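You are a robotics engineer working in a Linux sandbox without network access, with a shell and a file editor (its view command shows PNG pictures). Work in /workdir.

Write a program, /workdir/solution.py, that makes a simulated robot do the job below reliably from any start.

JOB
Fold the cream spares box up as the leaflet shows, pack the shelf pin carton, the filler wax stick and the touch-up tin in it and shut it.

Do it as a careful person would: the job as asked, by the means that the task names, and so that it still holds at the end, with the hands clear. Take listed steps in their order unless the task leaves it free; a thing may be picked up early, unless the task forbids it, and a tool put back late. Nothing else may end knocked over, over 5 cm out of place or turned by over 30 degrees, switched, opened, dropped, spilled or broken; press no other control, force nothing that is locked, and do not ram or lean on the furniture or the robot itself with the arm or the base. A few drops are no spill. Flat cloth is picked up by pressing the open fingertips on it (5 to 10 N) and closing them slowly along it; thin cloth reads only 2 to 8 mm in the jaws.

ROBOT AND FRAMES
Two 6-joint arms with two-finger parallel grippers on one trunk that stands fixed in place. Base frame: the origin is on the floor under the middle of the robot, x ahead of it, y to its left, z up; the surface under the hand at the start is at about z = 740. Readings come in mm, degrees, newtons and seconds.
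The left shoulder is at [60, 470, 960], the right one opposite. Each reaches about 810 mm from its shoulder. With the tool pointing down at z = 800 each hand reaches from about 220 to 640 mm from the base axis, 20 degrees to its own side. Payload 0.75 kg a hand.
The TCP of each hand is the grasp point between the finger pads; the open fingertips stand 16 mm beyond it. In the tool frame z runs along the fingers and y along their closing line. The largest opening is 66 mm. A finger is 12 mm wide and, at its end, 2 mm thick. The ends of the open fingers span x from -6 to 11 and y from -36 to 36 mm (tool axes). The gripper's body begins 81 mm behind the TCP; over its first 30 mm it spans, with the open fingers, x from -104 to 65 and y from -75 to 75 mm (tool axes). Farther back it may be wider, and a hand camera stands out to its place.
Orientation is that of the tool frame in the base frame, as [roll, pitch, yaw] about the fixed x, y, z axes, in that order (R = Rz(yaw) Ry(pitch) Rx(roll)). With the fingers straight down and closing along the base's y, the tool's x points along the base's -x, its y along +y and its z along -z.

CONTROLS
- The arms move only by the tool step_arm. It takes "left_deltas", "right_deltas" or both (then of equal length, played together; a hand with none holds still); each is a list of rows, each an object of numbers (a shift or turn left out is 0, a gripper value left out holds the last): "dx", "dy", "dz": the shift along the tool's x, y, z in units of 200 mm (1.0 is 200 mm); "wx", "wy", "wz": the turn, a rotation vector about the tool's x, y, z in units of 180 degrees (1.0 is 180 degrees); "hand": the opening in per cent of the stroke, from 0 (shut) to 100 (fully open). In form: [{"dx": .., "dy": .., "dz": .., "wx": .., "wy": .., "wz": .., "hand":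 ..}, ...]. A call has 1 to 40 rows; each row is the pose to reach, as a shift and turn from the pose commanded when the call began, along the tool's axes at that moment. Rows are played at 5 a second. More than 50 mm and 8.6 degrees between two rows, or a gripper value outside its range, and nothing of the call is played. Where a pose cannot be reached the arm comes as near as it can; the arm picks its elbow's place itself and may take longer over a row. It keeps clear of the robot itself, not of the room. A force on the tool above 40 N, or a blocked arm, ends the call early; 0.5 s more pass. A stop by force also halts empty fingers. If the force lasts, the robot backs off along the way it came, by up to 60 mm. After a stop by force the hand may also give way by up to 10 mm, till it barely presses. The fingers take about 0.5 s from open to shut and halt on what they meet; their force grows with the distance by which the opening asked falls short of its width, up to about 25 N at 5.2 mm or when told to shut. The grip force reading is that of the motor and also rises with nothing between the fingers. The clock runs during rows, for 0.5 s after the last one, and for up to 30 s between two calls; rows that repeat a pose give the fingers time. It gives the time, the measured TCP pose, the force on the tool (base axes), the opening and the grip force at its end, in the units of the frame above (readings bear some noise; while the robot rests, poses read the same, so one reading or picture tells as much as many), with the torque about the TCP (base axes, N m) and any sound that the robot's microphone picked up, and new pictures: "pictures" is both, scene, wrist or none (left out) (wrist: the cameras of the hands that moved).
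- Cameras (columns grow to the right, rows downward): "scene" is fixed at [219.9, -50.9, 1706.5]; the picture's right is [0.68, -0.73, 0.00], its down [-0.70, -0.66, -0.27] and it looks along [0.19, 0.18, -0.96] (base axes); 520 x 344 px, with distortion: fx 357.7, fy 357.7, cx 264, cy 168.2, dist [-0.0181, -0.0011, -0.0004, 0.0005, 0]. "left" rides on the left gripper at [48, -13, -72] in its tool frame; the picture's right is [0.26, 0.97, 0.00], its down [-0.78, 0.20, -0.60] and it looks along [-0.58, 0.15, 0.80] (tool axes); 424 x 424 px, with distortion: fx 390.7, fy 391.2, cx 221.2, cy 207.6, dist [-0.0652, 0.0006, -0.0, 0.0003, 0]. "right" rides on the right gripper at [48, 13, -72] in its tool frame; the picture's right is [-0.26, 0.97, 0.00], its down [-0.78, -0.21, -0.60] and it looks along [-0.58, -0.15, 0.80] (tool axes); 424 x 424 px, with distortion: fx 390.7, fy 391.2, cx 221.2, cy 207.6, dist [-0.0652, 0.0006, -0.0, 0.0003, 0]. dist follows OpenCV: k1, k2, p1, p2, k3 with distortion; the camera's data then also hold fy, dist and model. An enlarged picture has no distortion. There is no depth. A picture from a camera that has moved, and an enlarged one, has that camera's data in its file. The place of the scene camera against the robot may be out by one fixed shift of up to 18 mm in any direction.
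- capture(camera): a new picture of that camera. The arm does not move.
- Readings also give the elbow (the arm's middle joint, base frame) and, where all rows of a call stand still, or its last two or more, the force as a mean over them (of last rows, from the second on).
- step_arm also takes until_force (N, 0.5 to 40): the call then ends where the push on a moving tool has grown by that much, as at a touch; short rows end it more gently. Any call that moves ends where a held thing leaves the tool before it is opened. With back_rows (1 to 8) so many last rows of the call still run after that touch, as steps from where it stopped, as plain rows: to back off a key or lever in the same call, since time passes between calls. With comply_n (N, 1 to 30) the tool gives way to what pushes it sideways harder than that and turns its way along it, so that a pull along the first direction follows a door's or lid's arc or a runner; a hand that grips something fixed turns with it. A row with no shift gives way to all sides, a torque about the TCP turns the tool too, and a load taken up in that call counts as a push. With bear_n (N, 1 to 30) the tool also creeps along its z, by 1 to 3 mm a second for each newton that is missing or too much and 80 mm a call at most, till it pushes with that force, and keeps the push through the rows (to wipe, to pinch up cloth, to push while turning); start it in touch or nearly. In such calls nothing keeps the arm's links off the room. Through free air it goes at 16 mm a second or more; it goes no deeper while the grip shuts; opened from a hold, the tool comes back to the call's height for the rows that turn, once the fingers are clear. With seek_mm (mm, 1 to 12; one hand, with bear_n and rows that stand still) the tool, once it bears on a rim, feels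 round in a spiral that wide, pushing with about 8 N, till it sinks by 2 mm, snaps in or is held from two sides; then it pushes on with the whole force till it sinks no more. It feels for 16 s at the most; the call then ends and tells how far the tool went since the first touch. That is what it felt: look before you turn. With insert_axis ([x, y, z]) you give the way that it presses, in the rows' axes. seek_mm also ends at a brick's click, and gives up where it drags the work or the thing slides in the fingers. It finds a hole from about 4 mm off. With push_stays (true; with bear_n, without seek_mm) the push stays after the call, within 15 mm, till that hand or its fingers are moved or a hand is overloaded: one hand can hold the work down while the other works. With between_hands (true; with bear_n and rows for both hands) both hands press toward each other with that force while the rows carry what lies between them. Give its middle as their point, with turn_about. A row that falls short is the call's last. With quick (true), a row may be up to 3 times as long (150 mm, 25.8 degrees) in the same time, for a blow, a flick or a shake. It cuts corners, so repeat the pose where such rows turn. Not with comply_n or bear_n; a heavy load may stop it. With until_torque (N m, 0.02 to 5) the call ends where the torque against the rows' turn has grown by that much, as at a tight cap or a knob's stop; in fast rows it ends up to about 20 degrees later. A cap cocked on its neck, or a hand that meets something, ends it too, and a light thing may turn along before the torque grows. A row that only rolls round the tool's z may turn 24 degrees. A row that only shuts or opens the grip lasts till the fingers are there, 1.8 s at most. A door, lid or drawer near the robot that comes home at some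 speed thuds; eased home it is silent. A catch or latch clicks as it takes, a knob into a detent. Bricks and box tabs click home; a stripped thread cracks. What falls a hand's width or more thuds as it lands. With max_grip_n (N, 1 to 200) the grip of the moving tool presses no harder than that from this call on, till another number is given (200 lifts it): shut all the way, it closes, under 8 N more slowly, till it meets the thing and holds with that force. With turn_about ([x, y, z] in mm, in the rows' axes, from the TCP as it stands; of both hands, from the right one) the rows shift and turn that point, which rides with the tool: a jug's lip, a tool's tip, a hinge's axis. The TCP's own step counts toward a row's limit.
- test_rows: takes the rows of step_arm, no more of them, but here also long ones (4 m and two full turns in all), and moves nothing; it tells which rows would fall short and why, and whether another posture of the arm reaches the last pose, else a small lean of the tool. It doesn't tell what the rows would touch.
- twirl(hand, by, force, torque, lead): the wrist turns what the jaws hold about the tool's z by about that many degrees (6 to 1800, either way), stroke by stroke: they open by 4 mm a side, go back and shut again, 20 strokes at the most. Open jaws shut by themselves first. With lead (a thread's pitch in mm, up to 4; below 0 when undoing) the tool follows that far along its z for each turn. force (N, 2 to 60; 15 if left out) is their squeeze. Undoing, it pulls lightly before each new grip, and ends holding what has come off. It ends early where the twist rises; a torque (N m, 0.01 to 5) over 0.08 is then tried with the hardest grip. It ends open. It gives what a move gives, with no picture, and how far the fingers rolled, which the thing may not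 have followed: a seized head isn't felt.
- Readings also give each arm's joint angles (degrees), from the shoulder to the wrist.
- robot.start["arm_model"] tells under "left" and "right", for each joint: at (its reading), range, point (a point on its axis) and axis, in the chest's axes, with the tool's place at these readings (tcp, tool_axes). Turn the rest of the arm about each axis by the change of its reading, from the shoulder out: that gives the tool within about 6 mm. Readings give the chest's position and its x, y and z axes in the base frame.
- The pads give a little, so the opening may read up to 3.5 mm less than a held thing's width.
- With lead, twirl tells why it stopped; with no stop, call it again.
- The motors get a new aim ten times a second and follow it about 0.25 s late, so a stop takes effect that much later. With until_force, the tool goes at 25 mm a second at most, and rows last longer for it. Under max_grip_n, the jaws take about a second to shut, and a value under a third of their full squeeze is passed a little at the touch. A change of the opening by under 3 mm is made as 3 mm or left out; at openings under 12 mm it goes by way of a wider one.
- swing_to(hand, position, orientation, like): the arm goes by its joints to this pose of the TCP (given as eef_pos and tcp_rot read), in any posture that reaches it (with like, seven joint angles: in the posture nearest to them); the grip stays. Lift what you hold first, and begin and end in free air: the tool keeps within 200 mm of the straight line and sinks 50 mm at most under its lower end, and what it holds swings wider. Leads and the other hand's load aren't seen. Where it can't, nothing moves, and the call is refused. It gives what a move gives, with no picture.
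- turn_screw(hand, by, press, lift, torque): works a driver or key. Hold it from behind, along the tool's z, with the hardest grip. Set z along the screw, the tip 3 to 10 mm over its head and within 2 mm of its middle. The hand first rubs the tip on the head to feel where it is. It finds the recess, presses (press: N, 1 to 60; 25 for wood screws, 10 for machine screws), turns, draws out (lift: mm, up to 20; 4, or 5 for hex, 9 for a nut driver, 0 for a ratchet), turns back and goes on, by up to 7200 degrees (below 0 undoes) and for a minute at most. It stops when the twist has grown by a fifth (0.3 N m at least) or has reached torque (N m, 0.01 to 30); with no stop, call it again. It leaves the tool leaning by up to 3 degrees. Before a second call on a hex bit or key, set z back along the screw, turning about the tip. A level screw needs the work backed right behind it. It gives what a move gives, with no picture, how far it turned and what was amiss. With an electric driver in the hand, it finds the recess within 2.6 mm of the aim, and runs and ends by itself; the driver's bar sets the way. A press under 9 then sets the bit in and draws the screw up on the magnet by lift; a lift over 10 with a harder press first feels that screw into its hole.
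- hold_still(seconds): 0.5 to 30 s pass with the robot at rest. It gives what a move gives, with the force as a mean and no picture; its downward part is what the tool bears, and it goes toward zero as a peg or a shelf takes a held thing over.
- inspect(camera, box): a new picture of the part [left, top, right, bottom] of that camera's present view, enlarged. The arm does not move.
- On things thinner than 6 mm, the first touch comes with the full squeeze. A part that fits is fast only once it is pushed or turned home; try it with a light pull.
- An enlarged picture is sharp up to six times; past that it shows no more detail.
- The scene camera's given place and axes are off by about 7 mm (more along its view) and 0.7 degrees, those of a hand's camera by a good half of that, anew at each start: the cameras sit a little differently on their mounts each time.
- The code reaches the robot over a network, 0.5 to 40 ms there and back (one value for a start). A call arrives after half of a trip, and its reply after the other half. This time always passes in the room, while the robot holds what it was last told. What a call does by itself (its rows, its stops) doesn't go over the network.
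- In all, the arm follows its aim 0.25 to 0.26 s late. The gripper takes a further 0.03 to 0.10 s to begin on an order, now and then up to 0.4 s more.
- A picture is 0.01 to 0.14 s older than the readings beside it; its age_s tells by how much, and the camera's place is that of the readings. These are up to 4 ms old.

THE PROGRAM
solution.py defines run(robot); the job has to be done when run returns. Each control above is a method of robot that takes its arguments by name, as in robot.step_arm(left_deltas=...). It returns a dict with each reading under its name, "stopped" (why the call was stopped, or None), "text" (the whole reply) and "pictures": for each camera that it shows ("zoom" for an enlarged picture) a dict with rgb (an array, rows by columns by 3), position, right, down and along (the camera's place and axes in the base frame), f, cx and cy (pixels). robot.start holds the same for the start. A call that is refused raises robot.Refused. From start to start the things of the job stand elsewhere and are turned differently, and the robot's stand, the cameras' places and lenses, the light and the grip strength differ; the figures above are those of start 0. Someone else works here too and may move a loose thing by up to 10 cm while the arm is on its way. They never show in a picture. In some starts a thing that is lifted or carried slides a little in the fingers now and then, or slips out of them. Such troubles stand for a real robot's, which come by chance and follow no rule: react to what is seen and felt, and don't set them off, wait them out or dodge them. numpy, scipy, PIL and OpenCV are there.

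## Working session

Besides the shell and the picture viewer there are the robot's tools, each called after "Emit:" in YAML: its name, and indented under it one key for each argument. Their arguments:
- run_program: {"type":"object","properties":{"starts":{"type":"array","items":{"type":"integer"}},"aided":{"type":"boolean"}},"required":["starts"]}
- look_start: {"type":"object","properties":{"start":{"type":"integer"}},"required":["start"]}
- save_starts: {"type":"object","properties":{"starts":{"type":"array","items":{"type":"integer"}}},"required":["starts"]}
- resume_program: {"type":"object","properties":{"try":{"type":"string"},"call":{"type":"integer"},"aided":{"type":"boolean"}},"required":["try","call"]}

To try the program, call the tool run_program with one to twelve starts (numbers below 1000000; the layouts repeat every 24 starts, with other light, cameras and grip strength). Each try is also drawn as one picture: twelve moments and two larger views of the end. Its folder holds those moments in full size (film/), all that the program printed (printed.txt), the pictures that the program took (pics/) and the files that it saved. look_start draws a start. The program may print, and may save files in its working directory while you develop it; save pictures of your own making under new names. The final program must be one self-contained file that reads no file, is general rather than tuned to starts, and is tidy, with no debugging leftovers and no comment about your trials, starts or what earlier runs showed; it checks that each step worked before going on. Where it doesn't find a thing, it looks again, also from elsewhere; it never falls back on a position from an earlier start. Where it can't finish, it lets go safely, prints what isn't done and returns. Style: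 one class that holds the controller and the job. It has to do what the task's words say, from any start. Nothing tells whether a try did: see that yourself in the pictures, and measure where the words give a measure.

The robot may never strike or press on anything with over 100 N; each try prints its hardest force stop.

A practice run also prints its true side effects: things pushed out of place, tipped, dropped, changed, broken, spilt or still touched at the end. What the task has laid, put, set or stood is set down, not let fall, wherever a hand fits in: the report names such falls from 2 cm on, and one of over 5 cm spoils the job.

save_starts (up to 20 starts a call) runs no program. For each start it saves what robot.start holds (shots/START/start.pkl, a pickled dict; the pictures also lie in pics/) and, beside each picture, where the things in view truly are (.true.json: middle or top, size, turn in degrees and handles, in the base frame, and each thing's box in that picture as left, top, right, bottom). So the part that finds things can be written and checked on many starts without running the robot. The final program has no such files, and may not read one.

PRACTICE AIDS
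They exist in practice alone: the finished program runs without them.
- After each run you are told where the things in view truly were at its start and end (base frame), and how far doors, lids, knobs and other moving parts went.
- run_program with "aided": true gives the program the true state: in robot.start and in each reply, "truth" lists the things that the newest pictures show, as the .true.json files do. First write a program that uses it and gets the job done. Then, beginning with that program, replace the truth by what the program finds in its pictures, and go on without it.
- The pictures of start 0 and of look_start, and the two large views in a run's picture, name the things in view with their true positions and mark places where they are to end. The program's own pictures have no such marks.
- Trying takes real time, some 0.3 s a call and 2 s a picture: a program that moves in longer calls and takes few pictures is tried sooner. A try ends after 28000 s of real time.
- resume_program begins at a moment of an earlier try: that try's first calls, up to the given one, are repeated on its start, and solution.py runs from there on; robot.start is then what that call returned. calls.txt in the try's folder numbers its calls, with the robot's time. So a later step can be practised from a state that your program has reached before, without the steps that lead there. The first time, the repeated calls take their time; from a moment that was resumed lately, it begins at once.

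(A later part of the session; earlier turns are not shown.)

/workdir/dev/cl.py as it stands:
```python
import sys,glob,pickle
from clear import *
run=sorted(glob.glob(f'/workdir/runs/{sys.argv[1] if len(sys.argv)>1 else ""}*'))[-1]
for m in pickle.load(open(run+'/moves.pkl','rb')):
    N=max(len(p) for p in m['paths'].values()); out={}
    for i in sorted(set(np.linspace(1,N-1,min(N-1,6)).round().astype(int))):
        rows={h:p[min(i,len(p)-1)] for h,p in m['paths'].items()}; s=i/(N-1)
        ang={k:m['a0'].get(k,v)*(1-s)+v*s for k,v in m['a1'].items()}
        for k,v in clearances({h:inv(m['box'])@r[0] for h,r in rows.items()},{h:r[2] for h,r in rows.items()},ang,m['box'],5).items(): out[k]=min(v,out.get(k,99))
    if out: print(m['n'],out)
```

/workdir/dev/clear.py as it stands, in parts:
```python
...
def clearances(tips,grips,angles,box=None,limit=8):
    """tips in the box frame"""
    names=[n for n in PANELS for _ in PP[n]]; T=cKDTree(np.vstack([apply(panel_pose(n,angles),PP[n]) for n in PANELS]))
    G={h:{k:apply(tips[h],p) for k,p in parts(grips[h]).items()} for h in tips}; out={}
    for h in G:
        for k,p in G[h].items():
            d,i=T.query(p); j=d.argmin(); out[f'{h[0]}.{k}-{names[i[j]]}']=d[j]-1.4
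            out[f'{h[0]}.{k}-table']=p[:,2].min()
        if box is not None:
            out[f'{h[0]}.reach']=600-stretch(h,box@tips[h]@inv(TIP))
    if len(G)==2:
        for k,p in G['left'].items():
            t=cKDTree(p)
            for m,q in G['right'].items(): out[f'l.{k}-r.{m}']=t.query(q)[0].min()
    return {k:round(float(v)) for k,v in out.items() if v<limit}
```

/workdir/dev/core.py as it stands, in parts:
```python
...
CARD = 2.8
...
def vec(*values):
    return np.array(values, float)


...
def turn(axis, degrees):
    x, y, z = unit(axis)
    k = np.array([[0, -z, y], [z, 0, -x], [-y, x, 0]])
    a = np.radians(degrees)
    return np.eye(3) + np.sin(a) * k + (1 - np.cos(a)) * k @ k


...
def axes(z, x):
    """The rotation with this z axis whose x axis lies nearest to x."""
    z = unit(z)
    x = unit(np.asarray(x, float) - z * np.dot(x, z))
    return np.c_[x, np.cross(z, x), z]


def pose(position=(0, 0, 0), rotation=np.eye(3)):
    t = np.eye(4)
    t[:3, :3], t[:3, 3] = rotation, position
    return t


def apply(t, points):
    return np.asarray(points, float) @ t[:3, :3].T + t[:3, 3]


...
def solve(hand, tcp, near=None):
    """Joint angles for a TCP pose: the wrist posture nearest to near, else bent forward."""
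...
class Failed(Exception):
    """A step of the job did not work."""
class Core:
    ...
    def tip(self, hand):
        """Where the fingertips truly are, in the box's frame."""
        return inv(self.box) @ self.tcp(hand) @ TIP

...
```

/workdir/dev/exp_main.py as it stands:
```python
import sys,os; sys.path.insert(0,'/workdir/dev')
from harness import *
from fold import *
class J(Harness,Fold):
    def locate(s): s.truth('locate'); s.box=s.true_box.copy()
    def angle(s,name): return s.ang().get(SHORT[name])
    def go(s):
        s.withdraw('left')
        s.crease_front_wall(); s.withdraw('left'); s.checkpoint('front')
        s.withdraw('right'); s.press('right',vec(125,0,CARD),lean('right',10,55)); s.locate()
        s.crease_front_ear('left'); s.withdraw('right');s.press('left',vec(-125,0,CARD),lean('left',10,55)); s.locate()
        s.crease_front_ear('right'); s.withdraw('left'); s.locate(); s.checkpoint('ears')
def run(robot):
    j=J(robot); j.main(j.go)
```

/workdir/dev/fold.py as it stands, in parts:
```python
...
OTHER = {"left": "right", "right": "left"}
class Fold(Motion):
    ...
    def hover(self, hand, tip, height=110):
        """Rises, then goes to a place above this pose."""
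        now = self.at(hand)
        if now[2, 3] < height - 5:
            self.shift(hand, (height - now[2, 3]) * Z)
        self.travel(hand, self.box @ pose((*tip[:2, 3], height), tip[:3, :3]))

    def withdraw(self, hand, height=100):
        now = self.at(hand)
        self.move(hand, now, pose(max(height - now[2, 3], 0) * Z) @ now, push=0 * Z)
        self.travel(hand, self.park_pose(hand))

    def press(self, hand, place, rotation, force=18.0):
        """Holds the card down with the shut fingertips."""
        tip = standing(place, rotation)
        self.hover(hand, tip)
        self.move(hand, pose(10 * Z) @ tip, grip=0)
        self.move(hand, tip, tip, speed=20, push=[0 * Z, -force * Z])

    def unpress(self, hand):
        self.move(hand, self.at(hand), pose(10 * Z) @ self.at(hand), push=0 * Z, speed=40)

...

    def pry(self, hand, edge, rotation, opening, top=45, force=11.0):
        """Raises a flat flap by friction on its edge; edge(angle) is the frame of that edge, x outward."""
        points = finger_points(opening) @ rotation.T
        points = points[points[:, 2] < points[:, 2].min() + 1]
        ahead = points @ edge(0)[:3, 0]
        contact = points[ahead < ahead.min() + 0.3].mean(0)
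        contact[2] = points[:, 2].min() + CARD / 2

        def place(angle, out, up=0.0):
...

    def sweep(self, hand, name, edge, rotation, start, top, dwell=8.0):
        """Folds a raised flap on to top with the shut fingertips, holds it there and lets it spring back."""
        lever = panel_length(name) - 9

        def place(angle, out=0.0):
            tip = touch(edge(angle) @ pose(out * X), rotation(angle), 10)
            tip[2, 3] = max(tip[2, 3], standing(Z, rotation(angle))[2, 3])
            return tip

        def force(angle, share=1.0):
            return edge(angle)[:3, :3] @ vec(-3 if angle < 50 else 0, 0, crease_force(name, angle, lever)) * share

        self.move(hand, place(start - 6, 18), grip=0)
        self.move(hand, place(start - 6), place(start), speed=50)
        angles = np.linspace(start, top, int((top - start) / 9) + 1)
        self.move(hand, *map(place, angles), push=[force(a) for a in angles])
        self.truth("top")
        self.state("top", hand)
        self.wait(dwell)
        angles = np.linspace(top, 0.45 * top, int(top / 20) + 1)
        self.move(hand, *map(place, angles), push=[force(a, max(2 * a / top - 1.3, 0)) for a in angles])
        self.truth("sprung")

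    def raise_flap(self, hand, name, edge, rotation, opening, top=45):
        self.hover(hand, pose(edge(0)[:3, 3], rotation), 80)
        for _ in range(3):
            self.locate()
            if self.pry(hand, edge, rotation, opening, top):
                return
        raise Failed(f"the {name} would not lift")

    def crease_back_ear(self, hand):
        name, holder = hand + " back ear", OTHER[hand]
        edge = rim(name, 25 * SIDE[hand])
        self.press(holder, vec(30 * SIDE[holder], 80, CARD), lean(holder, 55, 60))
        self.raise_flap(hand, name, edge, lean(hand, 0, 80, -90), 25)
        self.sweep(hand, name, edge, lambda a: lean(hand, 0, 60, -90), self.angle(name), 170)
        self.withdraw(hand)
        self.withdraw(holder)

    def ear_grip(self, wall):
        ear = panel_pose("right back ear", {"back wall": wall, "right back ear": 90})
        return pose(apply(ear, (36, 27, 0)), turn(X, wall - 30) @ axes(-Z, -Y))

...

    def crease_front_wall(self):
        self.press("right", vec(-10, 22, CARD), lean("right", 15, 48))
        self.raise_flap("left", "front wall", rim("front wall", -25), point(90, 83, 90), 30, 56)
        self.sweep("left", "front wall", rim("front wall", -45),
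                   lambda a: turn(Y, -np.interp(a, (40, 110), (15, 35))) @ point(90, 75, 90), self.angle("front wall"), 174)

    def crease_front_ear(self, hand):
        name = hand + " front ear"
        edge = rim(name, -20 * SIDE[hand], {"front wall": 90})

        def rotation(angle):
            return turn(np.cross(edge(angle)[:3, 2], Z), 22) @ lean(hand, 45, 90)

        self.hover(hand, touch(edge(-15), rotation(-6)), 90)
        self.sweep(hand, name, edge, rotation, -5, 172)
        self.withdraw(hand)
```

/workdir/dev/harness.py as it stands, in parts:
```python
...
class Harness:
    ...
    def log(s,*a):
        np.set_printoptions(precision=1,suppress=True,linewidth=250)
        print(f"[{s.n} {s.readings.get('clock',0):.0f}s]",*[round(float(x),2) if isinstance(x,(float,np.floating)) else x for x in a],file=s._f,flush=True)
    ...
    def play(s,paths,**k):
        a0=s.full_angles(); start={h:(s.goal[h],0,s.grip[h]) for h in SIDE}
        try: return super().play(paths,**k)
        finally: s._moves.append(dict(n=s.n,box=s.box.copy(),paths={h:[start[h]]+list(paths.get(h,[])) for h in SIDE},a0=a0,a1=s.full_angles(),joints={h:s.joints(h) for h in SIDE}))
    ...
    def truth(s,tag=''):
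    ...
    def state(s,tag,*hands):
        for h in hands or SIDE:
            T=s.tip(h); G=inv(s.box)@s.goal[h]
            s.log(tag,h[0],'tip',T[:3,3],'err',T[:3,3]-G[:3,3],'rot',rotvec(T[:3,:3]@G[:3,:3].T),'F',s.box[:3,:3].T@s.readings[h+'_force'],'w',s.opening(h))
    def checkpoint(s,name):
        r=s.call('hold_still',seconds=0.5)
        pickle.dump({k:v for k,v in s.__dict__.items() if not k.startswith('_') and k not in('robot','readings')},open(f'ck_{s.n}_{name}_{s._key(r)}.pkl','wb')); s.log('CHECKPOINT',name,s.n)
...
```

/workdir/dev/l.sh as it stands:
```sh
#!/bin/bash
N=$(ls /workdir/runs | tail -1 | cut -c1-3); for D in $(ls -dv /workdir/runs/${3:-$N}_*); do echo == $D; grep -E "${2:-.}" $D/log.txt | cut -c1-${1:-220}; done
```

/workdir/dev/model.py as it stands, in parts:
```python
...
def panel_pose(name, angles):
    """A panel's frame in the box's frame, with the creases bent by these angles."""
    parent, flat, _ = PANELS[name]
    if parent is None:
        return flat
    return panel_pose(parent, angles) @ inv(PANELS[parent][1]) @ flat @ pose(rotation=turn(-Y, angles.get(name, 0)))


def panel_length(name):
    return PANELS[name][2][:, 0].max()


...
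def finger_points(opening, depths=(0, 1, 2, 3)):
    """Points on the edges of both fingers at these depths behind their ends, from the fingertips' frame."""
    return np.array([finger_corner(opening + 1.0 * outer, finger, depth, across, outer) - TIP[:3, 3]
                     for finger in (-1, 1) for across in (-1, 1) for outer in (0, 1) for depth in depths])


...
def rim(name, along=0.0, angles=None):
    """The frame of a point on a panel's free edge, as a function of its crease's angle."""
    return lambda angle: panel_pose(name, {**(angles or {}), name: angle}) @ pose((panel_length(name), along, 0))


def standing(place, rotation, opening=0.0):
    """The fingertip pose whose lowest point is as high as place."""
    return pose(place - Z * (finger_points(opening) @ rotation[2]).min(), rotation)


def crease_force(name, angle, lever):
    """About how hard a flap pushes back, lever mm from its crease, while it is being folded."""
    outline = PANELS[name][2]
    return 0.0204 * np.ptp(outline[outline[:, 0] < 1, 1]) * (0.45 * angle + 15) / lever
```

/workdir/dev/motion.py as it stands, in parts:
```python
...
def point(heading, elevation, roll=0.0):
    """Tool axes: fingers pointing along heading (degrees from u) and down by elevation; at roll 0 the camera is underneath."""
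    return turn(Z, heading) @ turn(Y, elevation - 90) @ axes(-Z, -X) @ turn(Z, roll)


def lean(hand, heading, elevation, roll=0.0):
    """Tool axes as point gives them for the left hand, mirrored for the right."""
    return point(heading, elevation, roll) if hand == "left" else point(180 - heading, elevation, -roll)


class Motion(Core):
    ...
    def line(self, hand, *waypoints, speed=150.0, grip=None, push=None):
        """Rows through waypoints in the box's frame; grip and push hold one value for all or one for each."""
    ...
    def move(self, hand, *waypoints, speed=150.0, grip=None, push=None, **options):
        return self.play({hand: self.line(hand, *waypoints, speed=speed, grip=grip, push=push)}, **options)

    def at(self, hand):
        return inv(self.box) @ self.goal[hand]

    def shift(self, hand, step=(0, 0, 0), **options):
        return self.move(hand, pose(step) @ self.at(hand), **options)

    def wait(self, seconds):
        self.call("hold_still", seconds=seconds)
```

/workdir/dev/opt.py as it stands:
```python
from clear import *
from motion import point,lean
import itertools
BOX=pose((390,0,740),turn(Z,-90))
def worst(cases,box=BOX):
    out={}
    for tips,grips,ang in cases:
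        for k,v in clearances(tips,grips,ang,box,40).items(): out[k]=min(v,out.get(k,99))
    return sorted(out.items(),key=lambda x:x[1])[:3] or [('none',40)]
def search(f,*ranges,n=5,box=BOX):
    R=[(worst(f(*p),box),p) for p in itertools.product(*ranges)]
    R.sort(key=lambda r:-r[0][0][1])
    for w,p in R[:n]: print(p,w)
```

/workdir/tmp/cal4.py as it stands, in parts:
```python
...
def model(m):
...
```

```bash
cd /workdir && python3 - <<'E'
s=open('/workdir/dev/model.py').read()
s=s.replace("return 0.0204 * np.ptp(outline[outline[:, 0] < 1, 1]) * (0.45 * angle + 15) / lever","return np.ptp(outline[outline[:, 0] < 1, 1]) * (1.3 * np.tanh(angle / 10) + 0.005 * angle) / lever")
open('/workdir/dev/model.py','w').write(s)
s=open('/workdir/dev/fold.py').read()
old=s[s.index("    def pry("):s.index("    def sweep(")]
new='''    def pry(self, hand, name, edge, rotation, top, force):
        """Raises a flat flap by friction on its edge; edge(angle) is the frame of that edge, x outward."""
        points = finger_points(14) @ rotation.T
        points = points[points[:, 2] < points[:, 2].min() + 1]
        ahead = points @ edge(0)[:3, 0]
        contact = points[ahead < ahead.min() + 0.3].mean(0)
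        contact[2] = points[:, 2].min() + CARD / 2

        def place(angle, out, up=0.0):
            return pose(apply(edge(angle), (out, 0, 0)) - contact + up * Z, rotation)

        def push(angle, share=1.0):
            return edge(angle)[:3, :3] @ vec(-force, 0, share * crease_force(name, angle, panel_length(name)))

        self.move(hand, place(0, 10, 25), place(0, 8, 7), grip=14)
        self.move(hand, place(0, 5, 1), place(0, 3), speed=15)
        sink = np.clip(self.tip(hand)[2, 3] - place(0, 3)[2, 3], -0.5, 2.5)
        self.move(hand, place(0, -1.5, -sink), speed=12)
        holder = OTHER[hand]
        hold = self.push[holder] @ self.box[:3, :3]
        self.play({hand: self.line(hand, self.at(hand), push=push(0) - 1.5 * Z),
                   holder: self.line(holder, self.at(holder), push=hold - 0.45 * push(0))})
        self.log("pry", sink, self.tip(hand)[:3, 3] - place(0, 0)[:3, 3])
        angles = np.r_[1.5, 3, 4.5, 6, np.linspace(8, top, int(top / 6) + 1)]
        self.move(hand, *[place(a, -1.5) for a in angles], push=list(map(push, angles)))
        overshoot = (place(top, 0) - self.tip(hand))[:3, 3] @ edge(top)[:3, 0]
        self.log("pry over", overshoot, self.tip(hand)[:3, 3] - place(top, 0)[:3, 3])
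        self.truth()
        self.state("pry", hand)
        if overshoot < 8:
            self.wait(6)
            angles = top * np.linspace(1, 0.45, 5)
            self.move(hand, *[place(a, -1.5) for a in angles], push=[push(a, 2 * a / top - 1) for a in angles])
        self.play({hand: self.line(hand, place(angles[-1], 0), place(angles[-1], 12), push=0 * Z, speed=40),
                   holder: self.line(holder, self.at(holder), push=hold)})
        self.truth("let go")
        return overshoot < 8

'''
s=s.replace(old,new)
old=s[s.index("    def raise_flap("):s.index("    def crease_back_ear(")]
new='''    def raise_flap(self, hand, name, edge, rotation, top, force):
        self.hover(hand, pose(edge(0)[:3, 3], rotation), 80)
        for _ in range(3):
            self.locate()
            if self.pry(hand, name, edge, rotation, top, force):
                return
            self.locate()
            self.pry(hand, name, edge, rotation, 11, force)
        raise Failed(f"the {name} would not lift")

'''
s=s.replace(old,new).replace("lean(hand, 0, 80, -90), 25)","lean(hand, 0, 76, -90), 45, 11)")
old=s[s.index("    def crease_front_wall("):s.index("    def crease_front_ear(")]
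new='''    def crease_front_wall(self):
        edge = rim("front wall", -65)
        self.press("right", vec(-45, 0, CARD), lean("right", -22, 51, -18), 22)
        self.raise_flap("left", "front wall", edge, point(90, 73, -90), 55, 13)
        self.unpress("right")
        self.press("right", vec(-10, 22, CARD), lean("right", 15, 48), 22, 30)
        self.locate()
        self.sweep("left", "front wall", edge,
                   lambda a: turn(Y, -np.interp(a, (40, 110), (0, 30))) @ point(90, 70, -90), self.angle("front wall"), 174)

'''
s=s.replace(old,new)
s=s.replace("force=18.0):","force=18.0, height=110):").replace("        self.hover(hand, tip)\n","        self.hover(hand, tip, height)\n")
open('/workdir/dev/fold.py','w').write(s)
E
cp dev/exp_main.py solution.py
```

```text
(no output)
```

Emit:
resume_program:
  try: "029_start18"
  call: 93
  aided: true

```text
start 18: the program ran to its end; ended at 175 s after 8 calls; force stops 0; side effects: sp box is still touched; picture: runs/035_start18/film.png
truly, at the start (base frame, mm): cream spares box middle [371.0, -6.0, 741.0], turned -90.0 degrees; shelf pin carton middle [312.0, 276.0, 749.0], turned -107.0 degrees; cream spares box inside top [375.0, -6.0, 743.0], turned -90.0 degrees; filler wax stick middle [486.0, 245.0, 748.0], turned 90.0 degrees; touch-up tin middle [296.0, -285.0, 750.0], turned 113.0 degrees; cream spares box left front ear middle [288.0, 108.0, 741.0], turned to -0.0 degrees (shut 90.0, open 0.0); cream spares box left wall top middle [371.0, 152.0, 741.0], turned to 0.0 degrees (shut 90.0, open 0.0); cream spares box left outer wall middle [371.0, 118.0, 741.0], turned to -0.0 degrees (shut 90.0, open 0.0); cream spares box left inner wall middle [371.0, 185.0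, 741.0], turned to 0.0 degrees (shut 90.0, open 0.0); cream spares box left back ear middle [454.0, 107.0, 741.0], turned to 0.0 degrees (shut 90.0, open 0.0); cream spares box front wall middle [286.0, -6.0, 741.0], turned to 0.0 degrees (shut 90.0, open 0.0); cream spares box right front ear middle [287.0, -119.0, 741.0], turned to -0.0 degrees (shut 90.0, open 0.0); cream spares box right outer wall middle [370.0, -130.0, 741.0], turned to -0.0 degrees (shut 90.0, open 0.0); cream spares box back wall middle [455.0, -6.0, 741.0], turned to -0.0 degrees (shut 90.0, open 0.0); cream spares box right wall top middle [370.0, -164.0, 741.0], turned to 0.0 degrees (shut 90.0, open 0.0); cream spares box left lid wing middle [539.0, 98.0, 741.0], turned to 0.0 degrees (shut 90.0, open 0.0)
truly, at the end (base frame, mm): cream spares box middle [382.0, 4.0, 741.0], turned -89.0 degrees; shelf pin carton middle [312.0, 276.0, 749.0], turned -107.0 degrees; cream spares box inside top [386.0, 4.0, 743.0], turned -89.0 degrees; filler wax stick middle [486.0, 245.0, 748.0], turned 90.0 degrees; cream spares box left back ear middle [444.0, 98.0, 778.0], turned to 83.1 degrees (shut 90.0, open 0.0); cream spares box back wall middle [461.0, 6.0, 759.0], turned to 35.3 degrees (shut 90.0, open 0.0); cream spares box left outer wall middle [380.0, 128.0, 741.0], turned to 0.0 degrees (shut 90.0, open 0.0); cream spares box left front ear middle [297.0, 116.0, 742.0], turned to 0.1 degrees (shut 90.0, open 0.0); cream spares box front wall middle [298.0, 3.0, 742.0], turned to 0.0 degrees (shut 90.0, open 0.0); cream spares box left wall top middle [379.0, 162.0, 742.0], turned to 0.0 degrees (shut 90.0, open 0.0); cream spares box left inner wall middle [379.0, 195.0, 742.0],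 turned to -0.0 degrees (shut 90.0, open 0.0); cream spares box lid middle [529.0, 7.0, 807.0], turned to -0.2 degrees (shut 90.0, open 0.0); cream spares box left lid wing middle [527.0, 111.0, 807.0], turned to 0.0 degrees (shut 90.0, open 0.0); cream spares box right outer wall middle [384.0, -120.0, 742.0], turned to 0.0 degrees (shut 90.0, open 0.0); cream spares box right front ear middle [301.0, -111.0, 742.0], turned to 0.0 degrees (shut 90.0, open 0.0); cream spares box right lid wing middle [531.0, -98.0, 807.0], turned to 0.0 degrees (shut 90.0, open 0.0)
truly, parts that move: cream spares box left front ear turns from 90 (shut) to 0 (open) degrees: -0 at the start, -0 to 0.1 on the way, 0.1 at the end; cream spares box left wall top turns from 90 (shut) to 0 (open) degrees: 0 at the start, 0 to 0 on the way, 0 at the end; cream spares box left outer wall turns from 90 (shut) to 0 (open) degrees: -0 at the start, -0 to -0 on the way, 0 at the end; cream spares box left inner wall turns from 90 (shut) to 0 (open) degrees: 0 at the start, 0 to 0 on the way, -0 at the end; cream spares box left back ear turns from 90 (shut) to 0 (open) degrees: 0 at the start, 0 to 83.1 on the way, 83.1 at the end; cream spares box front wall turns from 90 (shut) to 0 (open) degrees: 0 at the start, 0 to 0 on the way, 0 at the end; cream spares box right front ear turns from 90 (shut) to 0 (open) degrees: -0 at the start, -0 to -0 on the way, 0 at the end; cream spares box right outer wall turns from 90 (shut) to 0 (open) degrees: -0 at the start, -0 to -0 on the way, 0 at the end
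```

```bash
cd /workdir && dev/l.sh; cd dev && python3 cl.py
```

```text
== /workdir/runs/035_start18
[93 155s] resumed /workdir/runs/029_start18/ck_93_back_155.4_397.pkl 155.4_397
[100 174s] TRUTH locate BW=35 LBE=83 RBE=90 | box err [-0. -0.] -0.0 tilt 0 z 741.0
[101 175s]   text: ['left hand out of reach, approached as far as the arm can: row 2 (row 2: joint 6 at its end (1 is at the shoulder); short by 19.0 mm and 1.0 degrees)']
[101 175s] FAILED stopped ['main:58', 'go:9', 'crease_front_wall:173', 'raise_flap:123', 'pry:72', 'move:57', 'play:35', 'play:40']
[101 175s] real time 23.33
```

```bash
cd /workdir/dev && python3 - <<'E'
s=open('clear.py').read()
s=s.replace("""box@tips[h]@inv(TIP))
""","""box@tips[h]@inv(TIP))
            q=solve(h,box@tips[h]@inv(TIP)); m=np.minimum(q-JOINT_LOW,JOINT_HIGH-q); out[f'{h[0]}.q{m.argmin()+1}']=m.min()
            P=apply(box,np.vstack(list(G[h].values()))); out[f'{h[0]}.plate']=np.maximum(P[:,0]-182,P[:,2]-840).min()
""")
open('clear.py','w').write(s)
E
cat > o.py <<'E'
from opt import *
for yaw in (-90,-105):
  B=pose((390,0,740),turn(Z,yaw))
  for r in (90,-90):
    for u in (-65,-25): print(yaw,r,u,solve('left',B@pose((u,-115,0),point(90,73,r))@inv(TIP)).round())
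A={'back wall':35,'left back ear':100,'right back ear':90}
def f(u,h,e,r):
    H=standing(vec(u,2,CARD),lean('right',h,e,r)); out=[]
    for a in (5,55):
        L=pose(rim('front wall',u-20)(a)[:3,3]+vec(13,36 if a<10 else 32,0),point(90,72,90))
        out.append(({'left':L,'right':pose((0,-10,0))@H},{'left':14,'right':0},{**A,'front wall':a}))
    out.append(({'right':H},{'right':0},{**A,'front wall':55}))
    return out
search(f,(-65,-45),(-40,-30,-20),(44,52),(-30,-15,0))
E
python3 o.py
```

```text
-90 90 -65 [ 70.  37.  99. -25.  40.  -2.]
-90 90 -25 [ 71.  42.  89. -23.  46.  -3.]
-90 -90 -65 [ 69.  36. 101. -25.  40. 179.]
-90 -90 -25 [ 71.  41.  90. -23.  45. 177.]
-105 90 -65 [ 64.  33. 108. -26.  31. -19.]
-105 90 -25 [ 68.  37. 100. -24.  35. -19.]
-105 -90 -65 [ 64.  33. 109. -26.  30. 161.]
-105 -90 -25 [ 67.  36. 101. -24.  35. 161.]
(-45, -20, 52, -30) [('r.cam-right back ear', 11), ('r.q2', 12), ('l.plate', 19)]
(-65, -20, 44, -15) [('r.q2', 9), ('r.rail-lid', 13), ('l.rail-r.d405', 16)]
(-65, -20, 52, -30) [('r.q2', 9), ('l.plate', 19), ('r.rail-back wall', 19)]
(-65, -20, 52, -15) [('r.q2', 9), ('l.rail-r.d405', 9), ('l.plate', 19)]
(-45, -20, 52, -15) [('l.rail-r.d405', 9), ('r.q2', 12), ('r.cam-right back ear', 14)]
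```

```bash
cd /workdir && python3 - <<'E'
s=open('/workdir/dev/fold.py').read()
s=s.replace('vec(-45, 0, CARD), lean("right", -22, 51, -18)','vec(-48, 0, CARD), lean("right", -20, 52, -28)').replace("point(90, 73, -90)","point(90, 73, 90)").replace("(0, 30))) @ point(90, 70, -90)","(0, 36))) @ point(90, 70, 90)")
open('/workdir/dev/fold.py','w').write(s)
E
cp dev/exp_main.py solution.py
```

```text
(no output)
```

Emit:
resume_program:
  try: "029_start18"
  call: 93
  aided: true

```text
start 18: the program ran to its end; ended at 174 s after 8 calls; force stops 0; side effects: sp box is still touched; picture: runs/036_start18/film.png
truly, at the start (base frame, mm): cream spares box middle [371.0, -6.0, 741.0], turned -90.0 degrees; shelf pin carton middle [312.0, 276.0, 749.0], turned -107.0 degrees; cream spares box inside top [375.0, -6.0, 743.0], turned -90.0 degrees; filler wax stick middle [486.0, 245.0, 748.0], turned 90.0 degrees; touch-up tin middle [296.0, -285.0, 750.0], turned 113.0 degrees; cream spares box left front ear middle [288.0, 108.0, 741.0], turned to -0.0 degrees (shut 90.0, open 0.0); cream spares box left wall top middle [371.0, 152.0, 741.0], turned to 0.0 degrees (shut 90.0, open 0.0); cream spares box left outer wall middle [371.0, 118.0, 741.0], turned to -0.0 degrees (shut 90.0, open 0.0); cream spares box left inner wall middle [371.0, 185.0, 741.0], turned to 0.0 degrees (shut 90.0, open 0.0); cream spares box left back ear middle [454.0, 107.0, 741.0], turned to 0.0 degrees (shut 90.0, open 0.0); cream spares box front wall middle [286.0, -6.0, 741.0], turned to 0.0 degrees (shut 90.0, open 0.0); cream spares box right front ear middle [287.0, -119.0, 741.0], turned to -0.0 degrees (shut 90.0, open 0.0); cream spares box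 right outer wall middle [370.0, -130.0, 741.0], turned to -0.0 degrees (shut 90.0, open 0.0); cream spares box back wall middle [455.0, -6.0, 741.0], turned to -0.0 degrees (shut 90.0, open 0.0); cream spares box right wall top middle [370.0, -164.0, 741.0], turned to 0.0 degrees (shut 90.0, open 0.0); cream spares box left lid wing middle [539.0, 98.0, 741.0], turned to 0.0 degrees (shut 90.0, open 0.0)
truly, at the end (base frame, mm): cream spares box middle [382.0, 4.0, 741.0], turned -89.0 degrees; shelf pin carton middle [312.0, 276.0, 749.0], turned -107.0 degrees; cream spares box inside top [386.0, 4.0, 743.0], turned -89.0 degrees; filler wax stick middle [486.0, 245.0, 748.0], turned 90.0 degrees; cream spares box left front ear middle [297.0, 116.0, 742.0], turned to 0.1 degrees (shut 90.0, open 0.0); cream spares box left back ear middle [444.0, 98.0, 778.0], turned to 83.1 degrees (shut 90.0, open 0.0); cream spares box left outer wall middle [380.0, 128.0, 741.0], turned to 0.0 degrees (shut 90.0, open 0.0); cream spares box front wall middle [298.0, 3.0, 742.0], turned to 0.0 degrees (shut 90.0, open 0.0); cream spares box back wall middle [461.0, 6.0, 759.0], turned to 35.2 degrees (shut 90.0, open 0.0); cream spares box left wall top middle [379.0, 162.0, 742.0], turned to 0.0 degrees (shut 90.0, open 0.0); cream spares box left inner wall middle [379.0, 195.0, 742.0], turned to -0.0 degrees (shut 90.0, open 0.0); cream spares box lid middle [529.0, 7.0, 807.0], turned to -0.2 degrees (shut 90.0, open 0.0); cream spares box left lid wing middle [527.0, 111.0, 807.0], turned to 0.0 degrees (shut 90.0, open 0.0); cream spares box right outer wall middle [384.0, -120.0, 741.0], turned to -0.0 degrees (shut 90.0, open 0.0); cream spares box right front ear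 middle [301.0, -111.0, 742.0], turned to 0.0 degrees (shut 90.0, open 0.0); cream spares box right lid wing middle [531.0, -98.0, 807.0], turned to 0.0 degrees (shut 90.0, open 0.0)
truly, parts that move: cream spares box left front ear turns from 90 (shut) to 0 (open) degrees: -0 at the start, -0 to 0.1 on the way, 0.1 at the end; cream spares box left wall top turns from 90 (shut) to 0 (open) degrees: 0 at the start, 0 to 0 on the way, 0 at the end; cream spares box left outer wall turns from 90 (shut) to 0 (open) degrees: -0 at the start, -0 to -0 on the way, 0 at the end; cream spares box left inner wall turns from 90 (shut) to 0 (open) degrees: 0 at the start, 0 to 0 on the way, -0 at the end; cream spares box left back ear turns from 90 (shut) to 0 (open) degrees: 0 at the start, 0 to 83.1 on the way, 83.1 at the end; cream spares box front wall turns from 90 (shut) to 0 (open) degrees: 0 at the start, 0 to 0 on the way, 0 at the end; cream spares box right front ear turns from 90 (shut) to 0 (open) degrees: -0 at the start, -0 to -0 on the way, 0 at the end; cream spares box right outer wall turns from 90 (shut) to 0 (open) degrees: -0 at the start, -0 to -0 on the way, -0 at the end
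```

```bash
cd /workdir && dev/l.sh; cd dev && python3 cl.py
```

```text
== /workdir/runs/036_start18
[93 155s] resumed /workdir/runs/029_start18/ck_93_back_155.4_397.pkl 155.4_397
[100 173s] TRUTH locate BW=35 LBE=83 RBE=90 | box err [-0. -0.] -0.0 tilt 0 z 741.0
[101 174s]   text: ["left hand out of reach, approached as far as the arm can: row 3 (row 3: the arm would meet the robot's body; short by 15.0 mm and 0.0 degrees)"]
[101 174s] FAILED stopped ['main:58', 'go:9', 'crease_front_wall:173', 'raise_flap:123', 'pry:72', 'move:57', 'play:35', 'play:40']
[101 174s] real time 21.95
101 {'l.plate': -9}
```

```bash
cd /workdir && python3 - <<'E'
s=open('/workdir/dev/fold.py').read()
old=s[s.index("    def ear_grip("):s.index("    def crease_front_wall(")]
new='''    def ear_grip(self, wall, lag):
        ear = panel_pose("right back ear", {"back wall": wall, "right back ear": 90})
        return pose(apply(ear, (36, 27, 0)), turn(X, wall - lag) @ axes(-Z, -Y))

    def take_back_ear(self, lag):
        start = self.angle("back wall")
        tip = self.ear_grip(start, lag)
        self.hover("right", tip, 100)
        self.move("right", pose(30 * Z) @ tip, grip=36)
        self.move("right", tip, speed=60)
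        self.state("ear", "right")
        self.shift("right", grip=0)
        return start

    def lift_back_wall(self, top, lag):
        """Stands the back wall up by its right ear, and keeps hold of it."""
        start = self.take_back_ear(lag)
        self.move("right", *[self.ear_grip(a, lag) for a in np.linspace(start, top, int((top - start) / 6) + 1)], push=-4 * Z)
        self.truth("raised")
        self.state("raised", "right")

    def carry_box(self, hand, x):
        target = pose((x, 0, self.box[2, 3]), turn(Z, -90))
        self.move(hand, inv(self.box) @ target @ self.at(hand), speed=80)
        self.box = target
        self.state("carried", hand)
        self.truth("carried")
        self.shift(hand, grip=30)

    def crease_back_wall(self, x):
        self.press("left", vec(-45, 10, CARD), lean("left", 45, 60))
        self.locate()
        self.lift_back_wall(72, 30)
        self.wait(5)
        self.move("right", *[self.ear_grip(a, 30) for a in (64, 56, 48, 40)], push=0 * Z)
        self.withdraw("left")
        self.carry_box("right", x)

'''
s=s.replace(old,new)
open('/workdir/dev/fold.py','w').write(s)
s=open('/workdir/solution.py').read()
s=s.replace("        s.withdraw('left')\n","        s.withdraw('left'); s.locate(); s.take_back_ear(30); s.carry_box('right',412); s.checkpoint('pre')\n")
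open('/workdir/solution.py','w').write(s)
E
```

```text
(no output)
```

Emit:
resume_program:
  try: "029_start18"
  call: 93
  aided: true

```text
start 18: the program ran to its end; ended at 264 s after 57 calls; force stops 0; side effects: sp box is still touched; picture: runs/037_start18/film.png
truly, at the start (base frame, mm): cream spares box middle [371.0, -6.0, 741.0], turned -90.0 degrees; shelf pin carton middle [312.0, 276.0, 749.0], turned -107.0 degrees; cream spares box inside top [375.0, -6.0, 743.0], turned -90.0 degrees; filler wax stick middle [486.0, 245.0, 748.0], turned 90.0 degrees; touch-up tin middle [296.0, -285.0, 750.0], turned 113.0 degrees; cream spares box left front ear middle [288.0, 108.0, 741.0], turned to -0.0 degrees (shut 90.0, open 0.0); cream spares box left wall top middle [371.0, 152.0, 741.0], turned to 0.0 degrees (shut 90.0, open 0.0); cream spares box left outer wall middle [371.0, 118.0, 741.0], turned to -0.0 degrees (shut 90.0, open 0.0); cream spares box left inner wall middle [371.0, 185.0, 741.0], turned to 0.0 degrees (shut 90.0, open 0.0); cream spares box left back ear middle [454.0, 107.0, 741.0], turned to 0.0 degrees (shut 90.0, open 0.0); cream spares box front wall middle [286.0, -6.0, 741.0], turned to 0.0 degrees (shut 90.0, open 0.0); cream spares box right front ear middle [287.0, -119.0, 741.0], turned to -0.0 degrees (shut 90.0, open 0.0); cream spares box right outer wall middle [370.0, -130.0, 741.0], turned to -0.0 degrees (shut 90.0, open 0.0); cream spares box back wall middle [455.0, -6.0, 741.0], turned to -0.0 degrees (shut 90.0, open 0.0); cream spares box right wall top middle [370.0, -164.0, 741.0], turned to 0.0 degrees (shut 90.0, open 0.0); cream spares box left lid wing middle [539.0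, 98.0, 741.0], turned to 0.0 degrees (shut 90.0, open 0.0)
truly, at the end (base frame, mm): cream spares box middle [415.0, 1.0, 741.0], turned -90.0 degrees; shelf pin carton middle [312.0, 276.0, 749.0], turned -107.0 degrees; cream spares box inside top [419.0, 1.0, 743.0], turned -90.0 degrees; filler wax stick middle [486.0, 245.0, 748.0], turned 90.0 degrees; cream spares box left front ear middle [334.0, 114.0, 754.0], turned to 0.2 degrees (shut 90.0, open 0.0); cream spares box front wall middle [334.0, 0.0, 755.0], turned to 26.0 degrees (shut 90.0, open 0.0); cream spares box left outer wall middle [414.0, 125.0, 742.0], turned to 0.2 degrees (shut 90.0, open 0.0); cream spares box left back ear middle [480.0, 94.0, 777.0], turned to 83.2 degrees (shut 90.0, open 0.0); cream spares box back wall middle [494.0, 1.0, 758.0], turned to 33.7 degrees (shut 90.0, open 0.0); cream spares box left wall top middle [414.0, 158.0, 742.0], turned to 0.1 degrees (shut 90.0, open 0.0); cream spares box left inner wall middle [414.0, 192.0, 742.0], turned to -0.0 degrees (shut 90.0, open 0.0); cream spares box lid middle [563.0, 1.0, 804.0], turned to -0.2 degrees (shut 90.0, open 0.0); cream spares box left lid wing middle [563.0, 106.0, 804.0], turned to 0.0 degrees (shut 90.0, open 0.0); cream spares box right outer wall middle [415.0, -123.0, 742.0], turned to 0.1 degrees (shut 90.0, open 0.0); cream spares box right front ear middle [335.0, -114.0, 754.0], turned to 0.0 degrees (shut 90.0, open 0.0); cream spares box right lid wing middle [564.0, -103.0, 804.0], turned to 0.0 degrees (shut 90.0, open 0.0)
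truly, parts that move: cream spares box left front ear turns from 90 (shut) to 0 (open) degrees: -0 at the start, -0 to 0.2 on the way, 0.2 at the end; cream spares box left wall top turns from 90 (shut) to 0 (open) degrees: 0 at the start, 0 to 0.1 on the way, 0.1 at the end; cream spares box left outer wall turns from 90 (shut) to 0 (open) degrees: -0 at the start, -0 to 0.2 on the way, 0.2 at the end; cream spares box left inner wall turns from 90 (shut) to 0 (open) degrees: 0 at the start, 0 to 0 on the way, -0 at the end; cream spares box left back ear turns from 90 (shut) to 0 (open) degrees: 0 at the start, 0 to 83.2 on the way, 83.2 at the end; cream spares box front wall turns from 90 (shut) to 0 (open) degrees: 0 at the start, 0 to 65.2 on the way, 26 at the end; cream spares box right front ear turns from 90 (shut) to 0 (open) degrees: -0 at the start, -0 to -0 on the way, 0 at the end; cream spares box right outer wall turns from 90 (shut) to 0 (open) degrees: -0 at the start, -0 to 0.1 on the way, 0.1 at the end
```

```bash
cd /workdir && dev/l.sh; cd dev && python3 cl.py
```

```text
== /workdir/runs/037_start18
[93 155s] resumed /workdir/runs/029_start18/ck_93_back_155.4_397.pkl 155.4_397
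[95 160s] TRUTH locate BW=35 LBE=83 RBE=90 | box err [-0. -0.] -0.0 tilt 0 z 742.0
[99 164s] ear r tip [89.8 54.9 45.9] err [-0.1 -0.3 -0.5] rot [-0.  -0.2 -0.1] F [-1.1  0.8  2.4] w 35.9
[101 166s] carried r tip [90.8 54.9 45.3] err [ 0.9 -0.3 -1. ] rot [-0.  -0.1  0.2] F [ 6.5 -7.7  1.6] w 2.0
[101 166s] TRUTH carried BW=35 LBE=83 RBE=90 | box err [ 0.8 -0.2] 0.12 tilt 0 z 742.0
[103 168s] CHECKPOINT pre 103
[108 181s] TRUTH locate BW=35 LBE=83 RBE=90 | box err [-0.   0.5] 0.11 tilt 0 z 741.0
[112 186s] pry -0.13 [1.4 1.6 0.4]
[113 190s] pry over 18.45 [-17.2  23.7  -5.9]
[113 190s] TRUTH  BW=35 FW=2 LBE=83 RBE=90 | box err [0. 0.] 0.0 tilt 0 z 741.0
[113 190s] pry l tip [-82.2 -58.4  46.6] err [-17.2  22.8  -4.7] rot [0.6 0.8 2.1] F [ 0.3 -0.8 -4.6] w 14.0
[114 192s] TRUTH let go BW=35 FW=2 LBE=83 RBE=90 | box err [0. 0.] 0.0 tilt 0 z 741.0
[114 192s] TRUTH locate BW=35 FW=2 LBE=83 RBE=90 | box err [0. 0.] 0.0 tilt 0 z 741.0
[118 197s] pry 0.11 [1.2 1.7 0.1]
[119 199s] pry over 1.76 [ 1.5  1.7 -0.3]
[119 199s] TRUTH  BW=35 FW=12 LBE=83 RBE=90 | box err [0. 0.] 0.0 tilt 0 z 741.0
[119 199s] pry l tip [ -63.5 -105.3   13.9] err [ 1.5  0.3 -0. ] rot [ 0.2  0.1 -0.4] F [  3.1 -12.1  -5.7] w 15.6
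[122 209s] TRUTH let go BW=35 FW=4 LBE=83 RBE=90 | box err [0.  0.2] -0.23 tilt 0 z 741.0
[122 209s] TRUTH locate BW=35 FW=4 LBE=83 RBE=90 | box err [0.  0.2] -0.23 tilt 0 z 741.0
[126 214s] pry -0.29 [ 1.1  1.7 -0. ]
[127 217s] pry over 12.65 [-9.7 12.6 -6.6]
[127 217s] TRUTH  BW=35 FW=65 LBE=83 RBE=90 | box err [-0. -0.] -0.0 tilt 0 z 741.0
[127 217s] pry l tip [-74.7 -69.6  45.9] err [-9.7 11.7 -5.4] rot [0.2 0.3 1. ] F [-0.3 -4.7 -3.9] w 14.4
[128 219s] TRUTH let go BW=35 FW=31 LBE=83 RBE=90 | box err [-0.2  0. ] 0.0 tilt 0 z 741.0
[128 219s] TRUTH locate BW=35 FW=31 LBE=83 RBE=90 | box err [-0.2  0. ] 0.0 tilt 0 z 741.0
[132 225s] pry 0.05 [  5.1 -13.8  -0.6]
[133 226s] pry over -5.8 [ 6.8 -4.5  7.1]
[133 226s] TRUTH  BW=34 FW=27 LBE=83 RBE=90 | box err [2.3 4.2] -0.36 tilt 0 z 741.0
[133 226s] pry l tip [ -58.2 -111.6   21.3] err [ 6.8 -6.   7.4] rot [ 0.3 -0.8 -0.8] F [ -2.4 -17.2   4.5] w 11.7
[136 237s] TRUTH let go BW=34 FW=20 LBE=83 RBE=90 | box err [2.5 4.8] -0.37 tilt 0 z 741.0
[136 237s] TRUTH locate BW=34 FW=20 LBE=83 RBE=90 | box err [2.5 4.8] -0.37 tilt 0 z 741.0
[140 242s] pry -0.22 [  2.4 -13.5  -0.4]
[141 245s] pry over 10.87 [-15.5  27.9   6.3]
[141 245s] TRUTH  BW=34 FW=33 LBE=83 RBE=90 | box err [1.6 3.2] -0.36 tilt 0 z 741.0
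[141 245s] pry l tip [-80.5 -54.2  58.8] err [-15.5  27.1   7.5] rot [ 1.1 -0.5  2.8] F [-5.8 -3.7  0.7] w 14.0
[142 247s] TRUTH let go BW=34 FW=33 LBE=83 RBE=90 | box err [1.6 3.2] -0.36 tilt 0 z 741.0
[142 247s] TRUTH locate BW=34 FW=33 LBE=83 RBE=90 | box err [1.6 3.2] -0.36 tilt 0 z 741.0
[146 252s] pry 0.09 [  4.6 -12.7  -0.7]
[147 254s] pry over -1.23 [ 5.3  1.3 13.1]
[147 254s] TRUTH  BW=34 FW=45 LBE=83 RBE=90 | box err [0.6 1. ] 0.13 tilt 0 z 741.0
[147 254s] pry l tip [ -59.7 -105.7   27.3] err [ 5.3 -0.2 13.4] rot [ 0.5 -1.  -0.1] F [ -7.3 -17.8   9.4] w 12.5
[150 264s] TRUTH let go BW=34 FW=26 LBE=83 RBE=90 | box err [1.4 3. ] 0.13 tilt 0 z 741.0
[150 264s] FAILED the front wall would not lift ['main:58', 'go:9', 'crease_front_wall:179', 'raise_flap:127']
[150 264s] real time 176.9
122 {'l.plate': 4}
136 {'l.plate': 5}
```

```bash
cd /workdir && python3 - <<'E'
s=open('/workdir/dev/fold.py').read()
old=s[s.index("        overshoot = (place(top"):s.index("    def sweep(")]
new='''        self.truth("pried")
        self.state("pry", hand)
        self.wait(6)
        angles = top * np.linspace(1, 0.45, 5)
        self.move(hand, *[place(a, -1.5) for a in angles], push=[push(a, 2 * a / top - 1) for a in angles])
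        self.play({hand: self.line(hand, place(angles[-1], 0), place(angles[-1], 10), push=0 * Z, speed=40),
                   holder: self.line(holder, self.at(holder), push=hold)})

'''
s=s.replace(old,new)
old=s[s.index("    def raise_flap("):s.index("    def crease_back_ear(")]
new='''    def raise_flap(self, hand, name, edge, rotation, tops, force):
        self.hover(hand, pose(edge(0)[:3, 3], rotation), 80)
        self.locate()
        for top in tops * 3:
            self.pry(hand, name, edge, rotation, top, force)
            self.locate()
            if self.angle(name) > 8:
                return
        raise Failed(f"the {name} would not lift")

'''
s=s.replace(old,new).replace("-90), 45, 11)","-90), [45], 11)").replace("90), 55, 13)","90), [11, 50], 12)")
open('/workdir/dev/fold.py','w').write(s)
s=open('/workdir/solution.py').read()
s=s.replace("        s.withdraw('left'); s.locate(); s.take_back_ear(30); s.carry_box('right',412); s.checkpoint('pre')\n","")
open('/workdir/solution.py','w').write(s)
E
```

```text
(no output)
```

Emit:
resume_program:
  try: "037_start18"
  call: 103
  aided: true

```text
start 18: the program ran to its end; ended at 230 s after 29 calls; force stops 0; side effects: sp box is still touched; sp box front is still touched; picture: runs/038_start18/film.png
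truly, at the start (base frame, mm): cream spares box middle [371.0, -6.0, 741.0], turned -90.0 degrees; shelf pin carton middle [312.0, 276.0, 749.0], turned -107.0 degrees; cream spares box inside top [375.0, -6.0, 743.0], turned -90.0 degrees; filler wax stick middle [486.0, 245.0, 748.0], turned 90.0 degrees; touch-up tin middle [296.0, -285.0, 750.0], turned 113.0 degrees; cream spares box left front ear middle [288.0, 108.0, 741.0], turned to -0.0 degrees (shut 90.0, open 0.0); cream spares box left wall top middle [371.0, 152.0, 741.0], turned to 0.0 degrees (shut 90.0, open 0.0); cream spares box left outer wall middle [371.0, 118.0, 741.0], turned to -0.0 degrees (shut 90.0, open 0.0); cream spares box left inner wall middle [371.0, 185.0, 741.0], turned to 0.0 degrees (shut 90.0, open 0.0); cream spares box left back ear middle [454.0, 107.0, 741.0], turned to 0.0 degrees (shut 90.0, open 0.0); cream spares box front wall middle [286.0, -6.0, 741.0], turned to 0.0 degrees (shut 90.0, open 0.0); cream spares box right front ear middle [287.0, -119.0, 741.0], turned to -0.0 degrees (shut 90.0, open 0.0); cream spares box right outer wall middle [370.0, -130.0, 741.0], turned to -0.0 degrees (shut 90.0, open 0.0); cream spares box back wall middle [455.0, -6.0, 741.0], turned to -0.0 degrees (shut 90.0, open 0.0); cream spares box right wall top middle [370.0, -164.0, 741.0], turned to 0.0 degrees (shut 90.0, open 0.0); cream spares box left lid wing middle [539.0, 98.0, 741.0], turned to 0.0 degrees (shut 90.0, open 0.0)
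truly, at the end (base frame, mm): cream spares box middle [405.0, 8.0, 741.0], turned -89.0 degrees; cream spares box inside top [409.0, 8.0, 743.0], turned -89.0 degrees; filler wax stick middle [486.0, 245.0, 748.0], turned 90.0 degrees; cream spares box back wall middle [485.0, 10.0, 759.0], turned to 34.5 degrees (shut 90.0, open 0.0); cream spares box front wall middle [360.0, 8.0, 770.0], turned to 106.7 degrees (shut 90.0, open 0.0); cream spares box left outer wall middle [403.0, 132.0, 742.0], turned to 0.1 degrees (shut 90.0, open 0.0); cream spares box left back ear middle [468.0, 102.0, 777.0], turned to 83.1 degrees (shut 90.0, open 0.0); cream spares box left wall top middle [403.0, 166.0, 742.0], turned to 0.0 degrees (shut 90.0, open 0.0); cream spares box right outer wall middle [407.0, -116.0, 742.0], turned to 0.0 degrees (shut 90.0, open 0.0); cream spares box right front ear middle [362.0, -106.0, 769.0], turned to 0.0 degrees (shut 90.0, open 0.0); cream spares box lid middle [553.0, 11.0, 806.0], turned to -0.2 degrees (shut 90.0, open 0.0); cream spares box left inner wall middle [402.0, 199.0, 742.0], turned to -0.0 degrees (shut 90.0, open 0.0); cream spares box left lid wing middle [551.0, 115.0, 806.0], turned to 0.0 degrees (shut 90.0, open 0.0); cream spares box right lid wing middle [555.0, -93.0, 806.0], turned to 0.0 degrees (shut 90.0, open 0.0); cream spares box right inner wall middle [408.0, -183.0, 742.0], turned to -0.0 degrees (shut 90.0, open 0.0); cream spares box tuck flap middle [618.0, 12.0, 850.0], turned to -0.0 degrees (shut 90.0, open 0.0)
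truly, parts that move: cream spares box left front ear turns from 90 (shut) to 0 (open) degrees: -0 at the start, -0 to 0.2 on the way, 0.2 at the end; cream spares box left wall top turns from 90 (shut) to 0 (open) degrees: 0 at the start, 0 to 0 on the way, 0 at the end; cream spares box left outer wall turns from 90 (shut) to 0 (open) degrees: -0 at the start, -0 to 0.2 on the way, 0.1 at the end; cream spares box left inner wall turns from 90 (shut) to 0 (open) degrees: 0 at the start, 0 to 0 on the way, -0 at the end; cream spares box left back ear turns from 90 (shut) to 0 (open) degrees: 0 at the start, 0 to 83.1 on the way, 83.1 at the end; cream spares box front wall turns from 90 (shut) to 0 (open) degrees: 0 at the start, 0 to 106.7 on the way, 106.7 at the end; cream spares box right front ear turns from 90 (shut) to 0 (open) degrees: -0 at the start, -0 to -0 on the way, 0 at the end; cream spares box right outer wall turns from 90 (shut) to 0 (open) degrees: -0 at the start, -0 to -0 on the way, 0 at the end
```

```bash
cd /workdir && dev/l.sh; cd dev && python3 cl.py
```

```text
== /workdir/runs/038_start18
[103 168s] resumed /workdir/runs/037_start18/ck_103_pre_167.9_321.pkl 167.9_321
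[108 181s] TRUTH locate BW=35 LBE=83 RBE=90 | box err [-0.6  0.5] -0.02 tilt 0 z 741.0
[112 186s] pry -0.05 [1.5 1.5 0.1]
[113 188s] TRUTH pried BW=35 FW=10 LBE=83 RBE=90 | box err [0. 0.] -0.0 tilt 0 z 741.0
[113 188s] pry l tip [ -63.1 -105.8   13.1] err [ 1.9 -0.2 -0.8] rot [ 0.2 -0.1 -0.1] F [  4.1 -10.8  -6.6] w 16.0
[116 198s] TRUTH locate BW=35 FW=1 LBE=83 RBE=90 | box err [0.  0.2] -0.23 tilt 0 z 741.0
[120 203s] pry 0.09 [0.5 1.2 0.3]
[121 206s] TRUTH pried BW=35 FW=62 LBE=83 RBE=90 | box err [0. 0.] -0.0 tilt 0 z 741.0
[121 206s] pry l tip [-74.1 -72.7  44. ] err [-9.1 12.7 -4.1] rot [0.2 0.4 1. ] F [ 0.9 -4.9 -4.8] w 14.4
[124 216s] TRUTH locate BW=35 FW=30 LBE=83 RBE=90 | box err [0. 0.] -0.0 tilt 0 z 741.0
[129 225s] TRUTH locate BW=34 FW=30 LBE=83 RBE=90 | box err [-1.8  1.2] 0.36 tilt 0 z 741.0
[132 230s]   text: ["left hand out of reach, approached as far as the arm can: row 12 (row 12: the arm can't take that pose from this posture; short by 10.0 mm and 7.0 degrees)"]
[132 230s] FAILED stopped ['main:58', 'go:8', 'crease_front_wall:178', 'sweep:106', 'move:57', 'play:35', 'play:40']
[132 230s] real time 95.79
130 {'l.plate': -2}
131 {'l.plate': 2}
132 {'r.rail-front wall': 5, 'l.finger-left front ear': 1, 'r.cam-right front ear': 0}
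```

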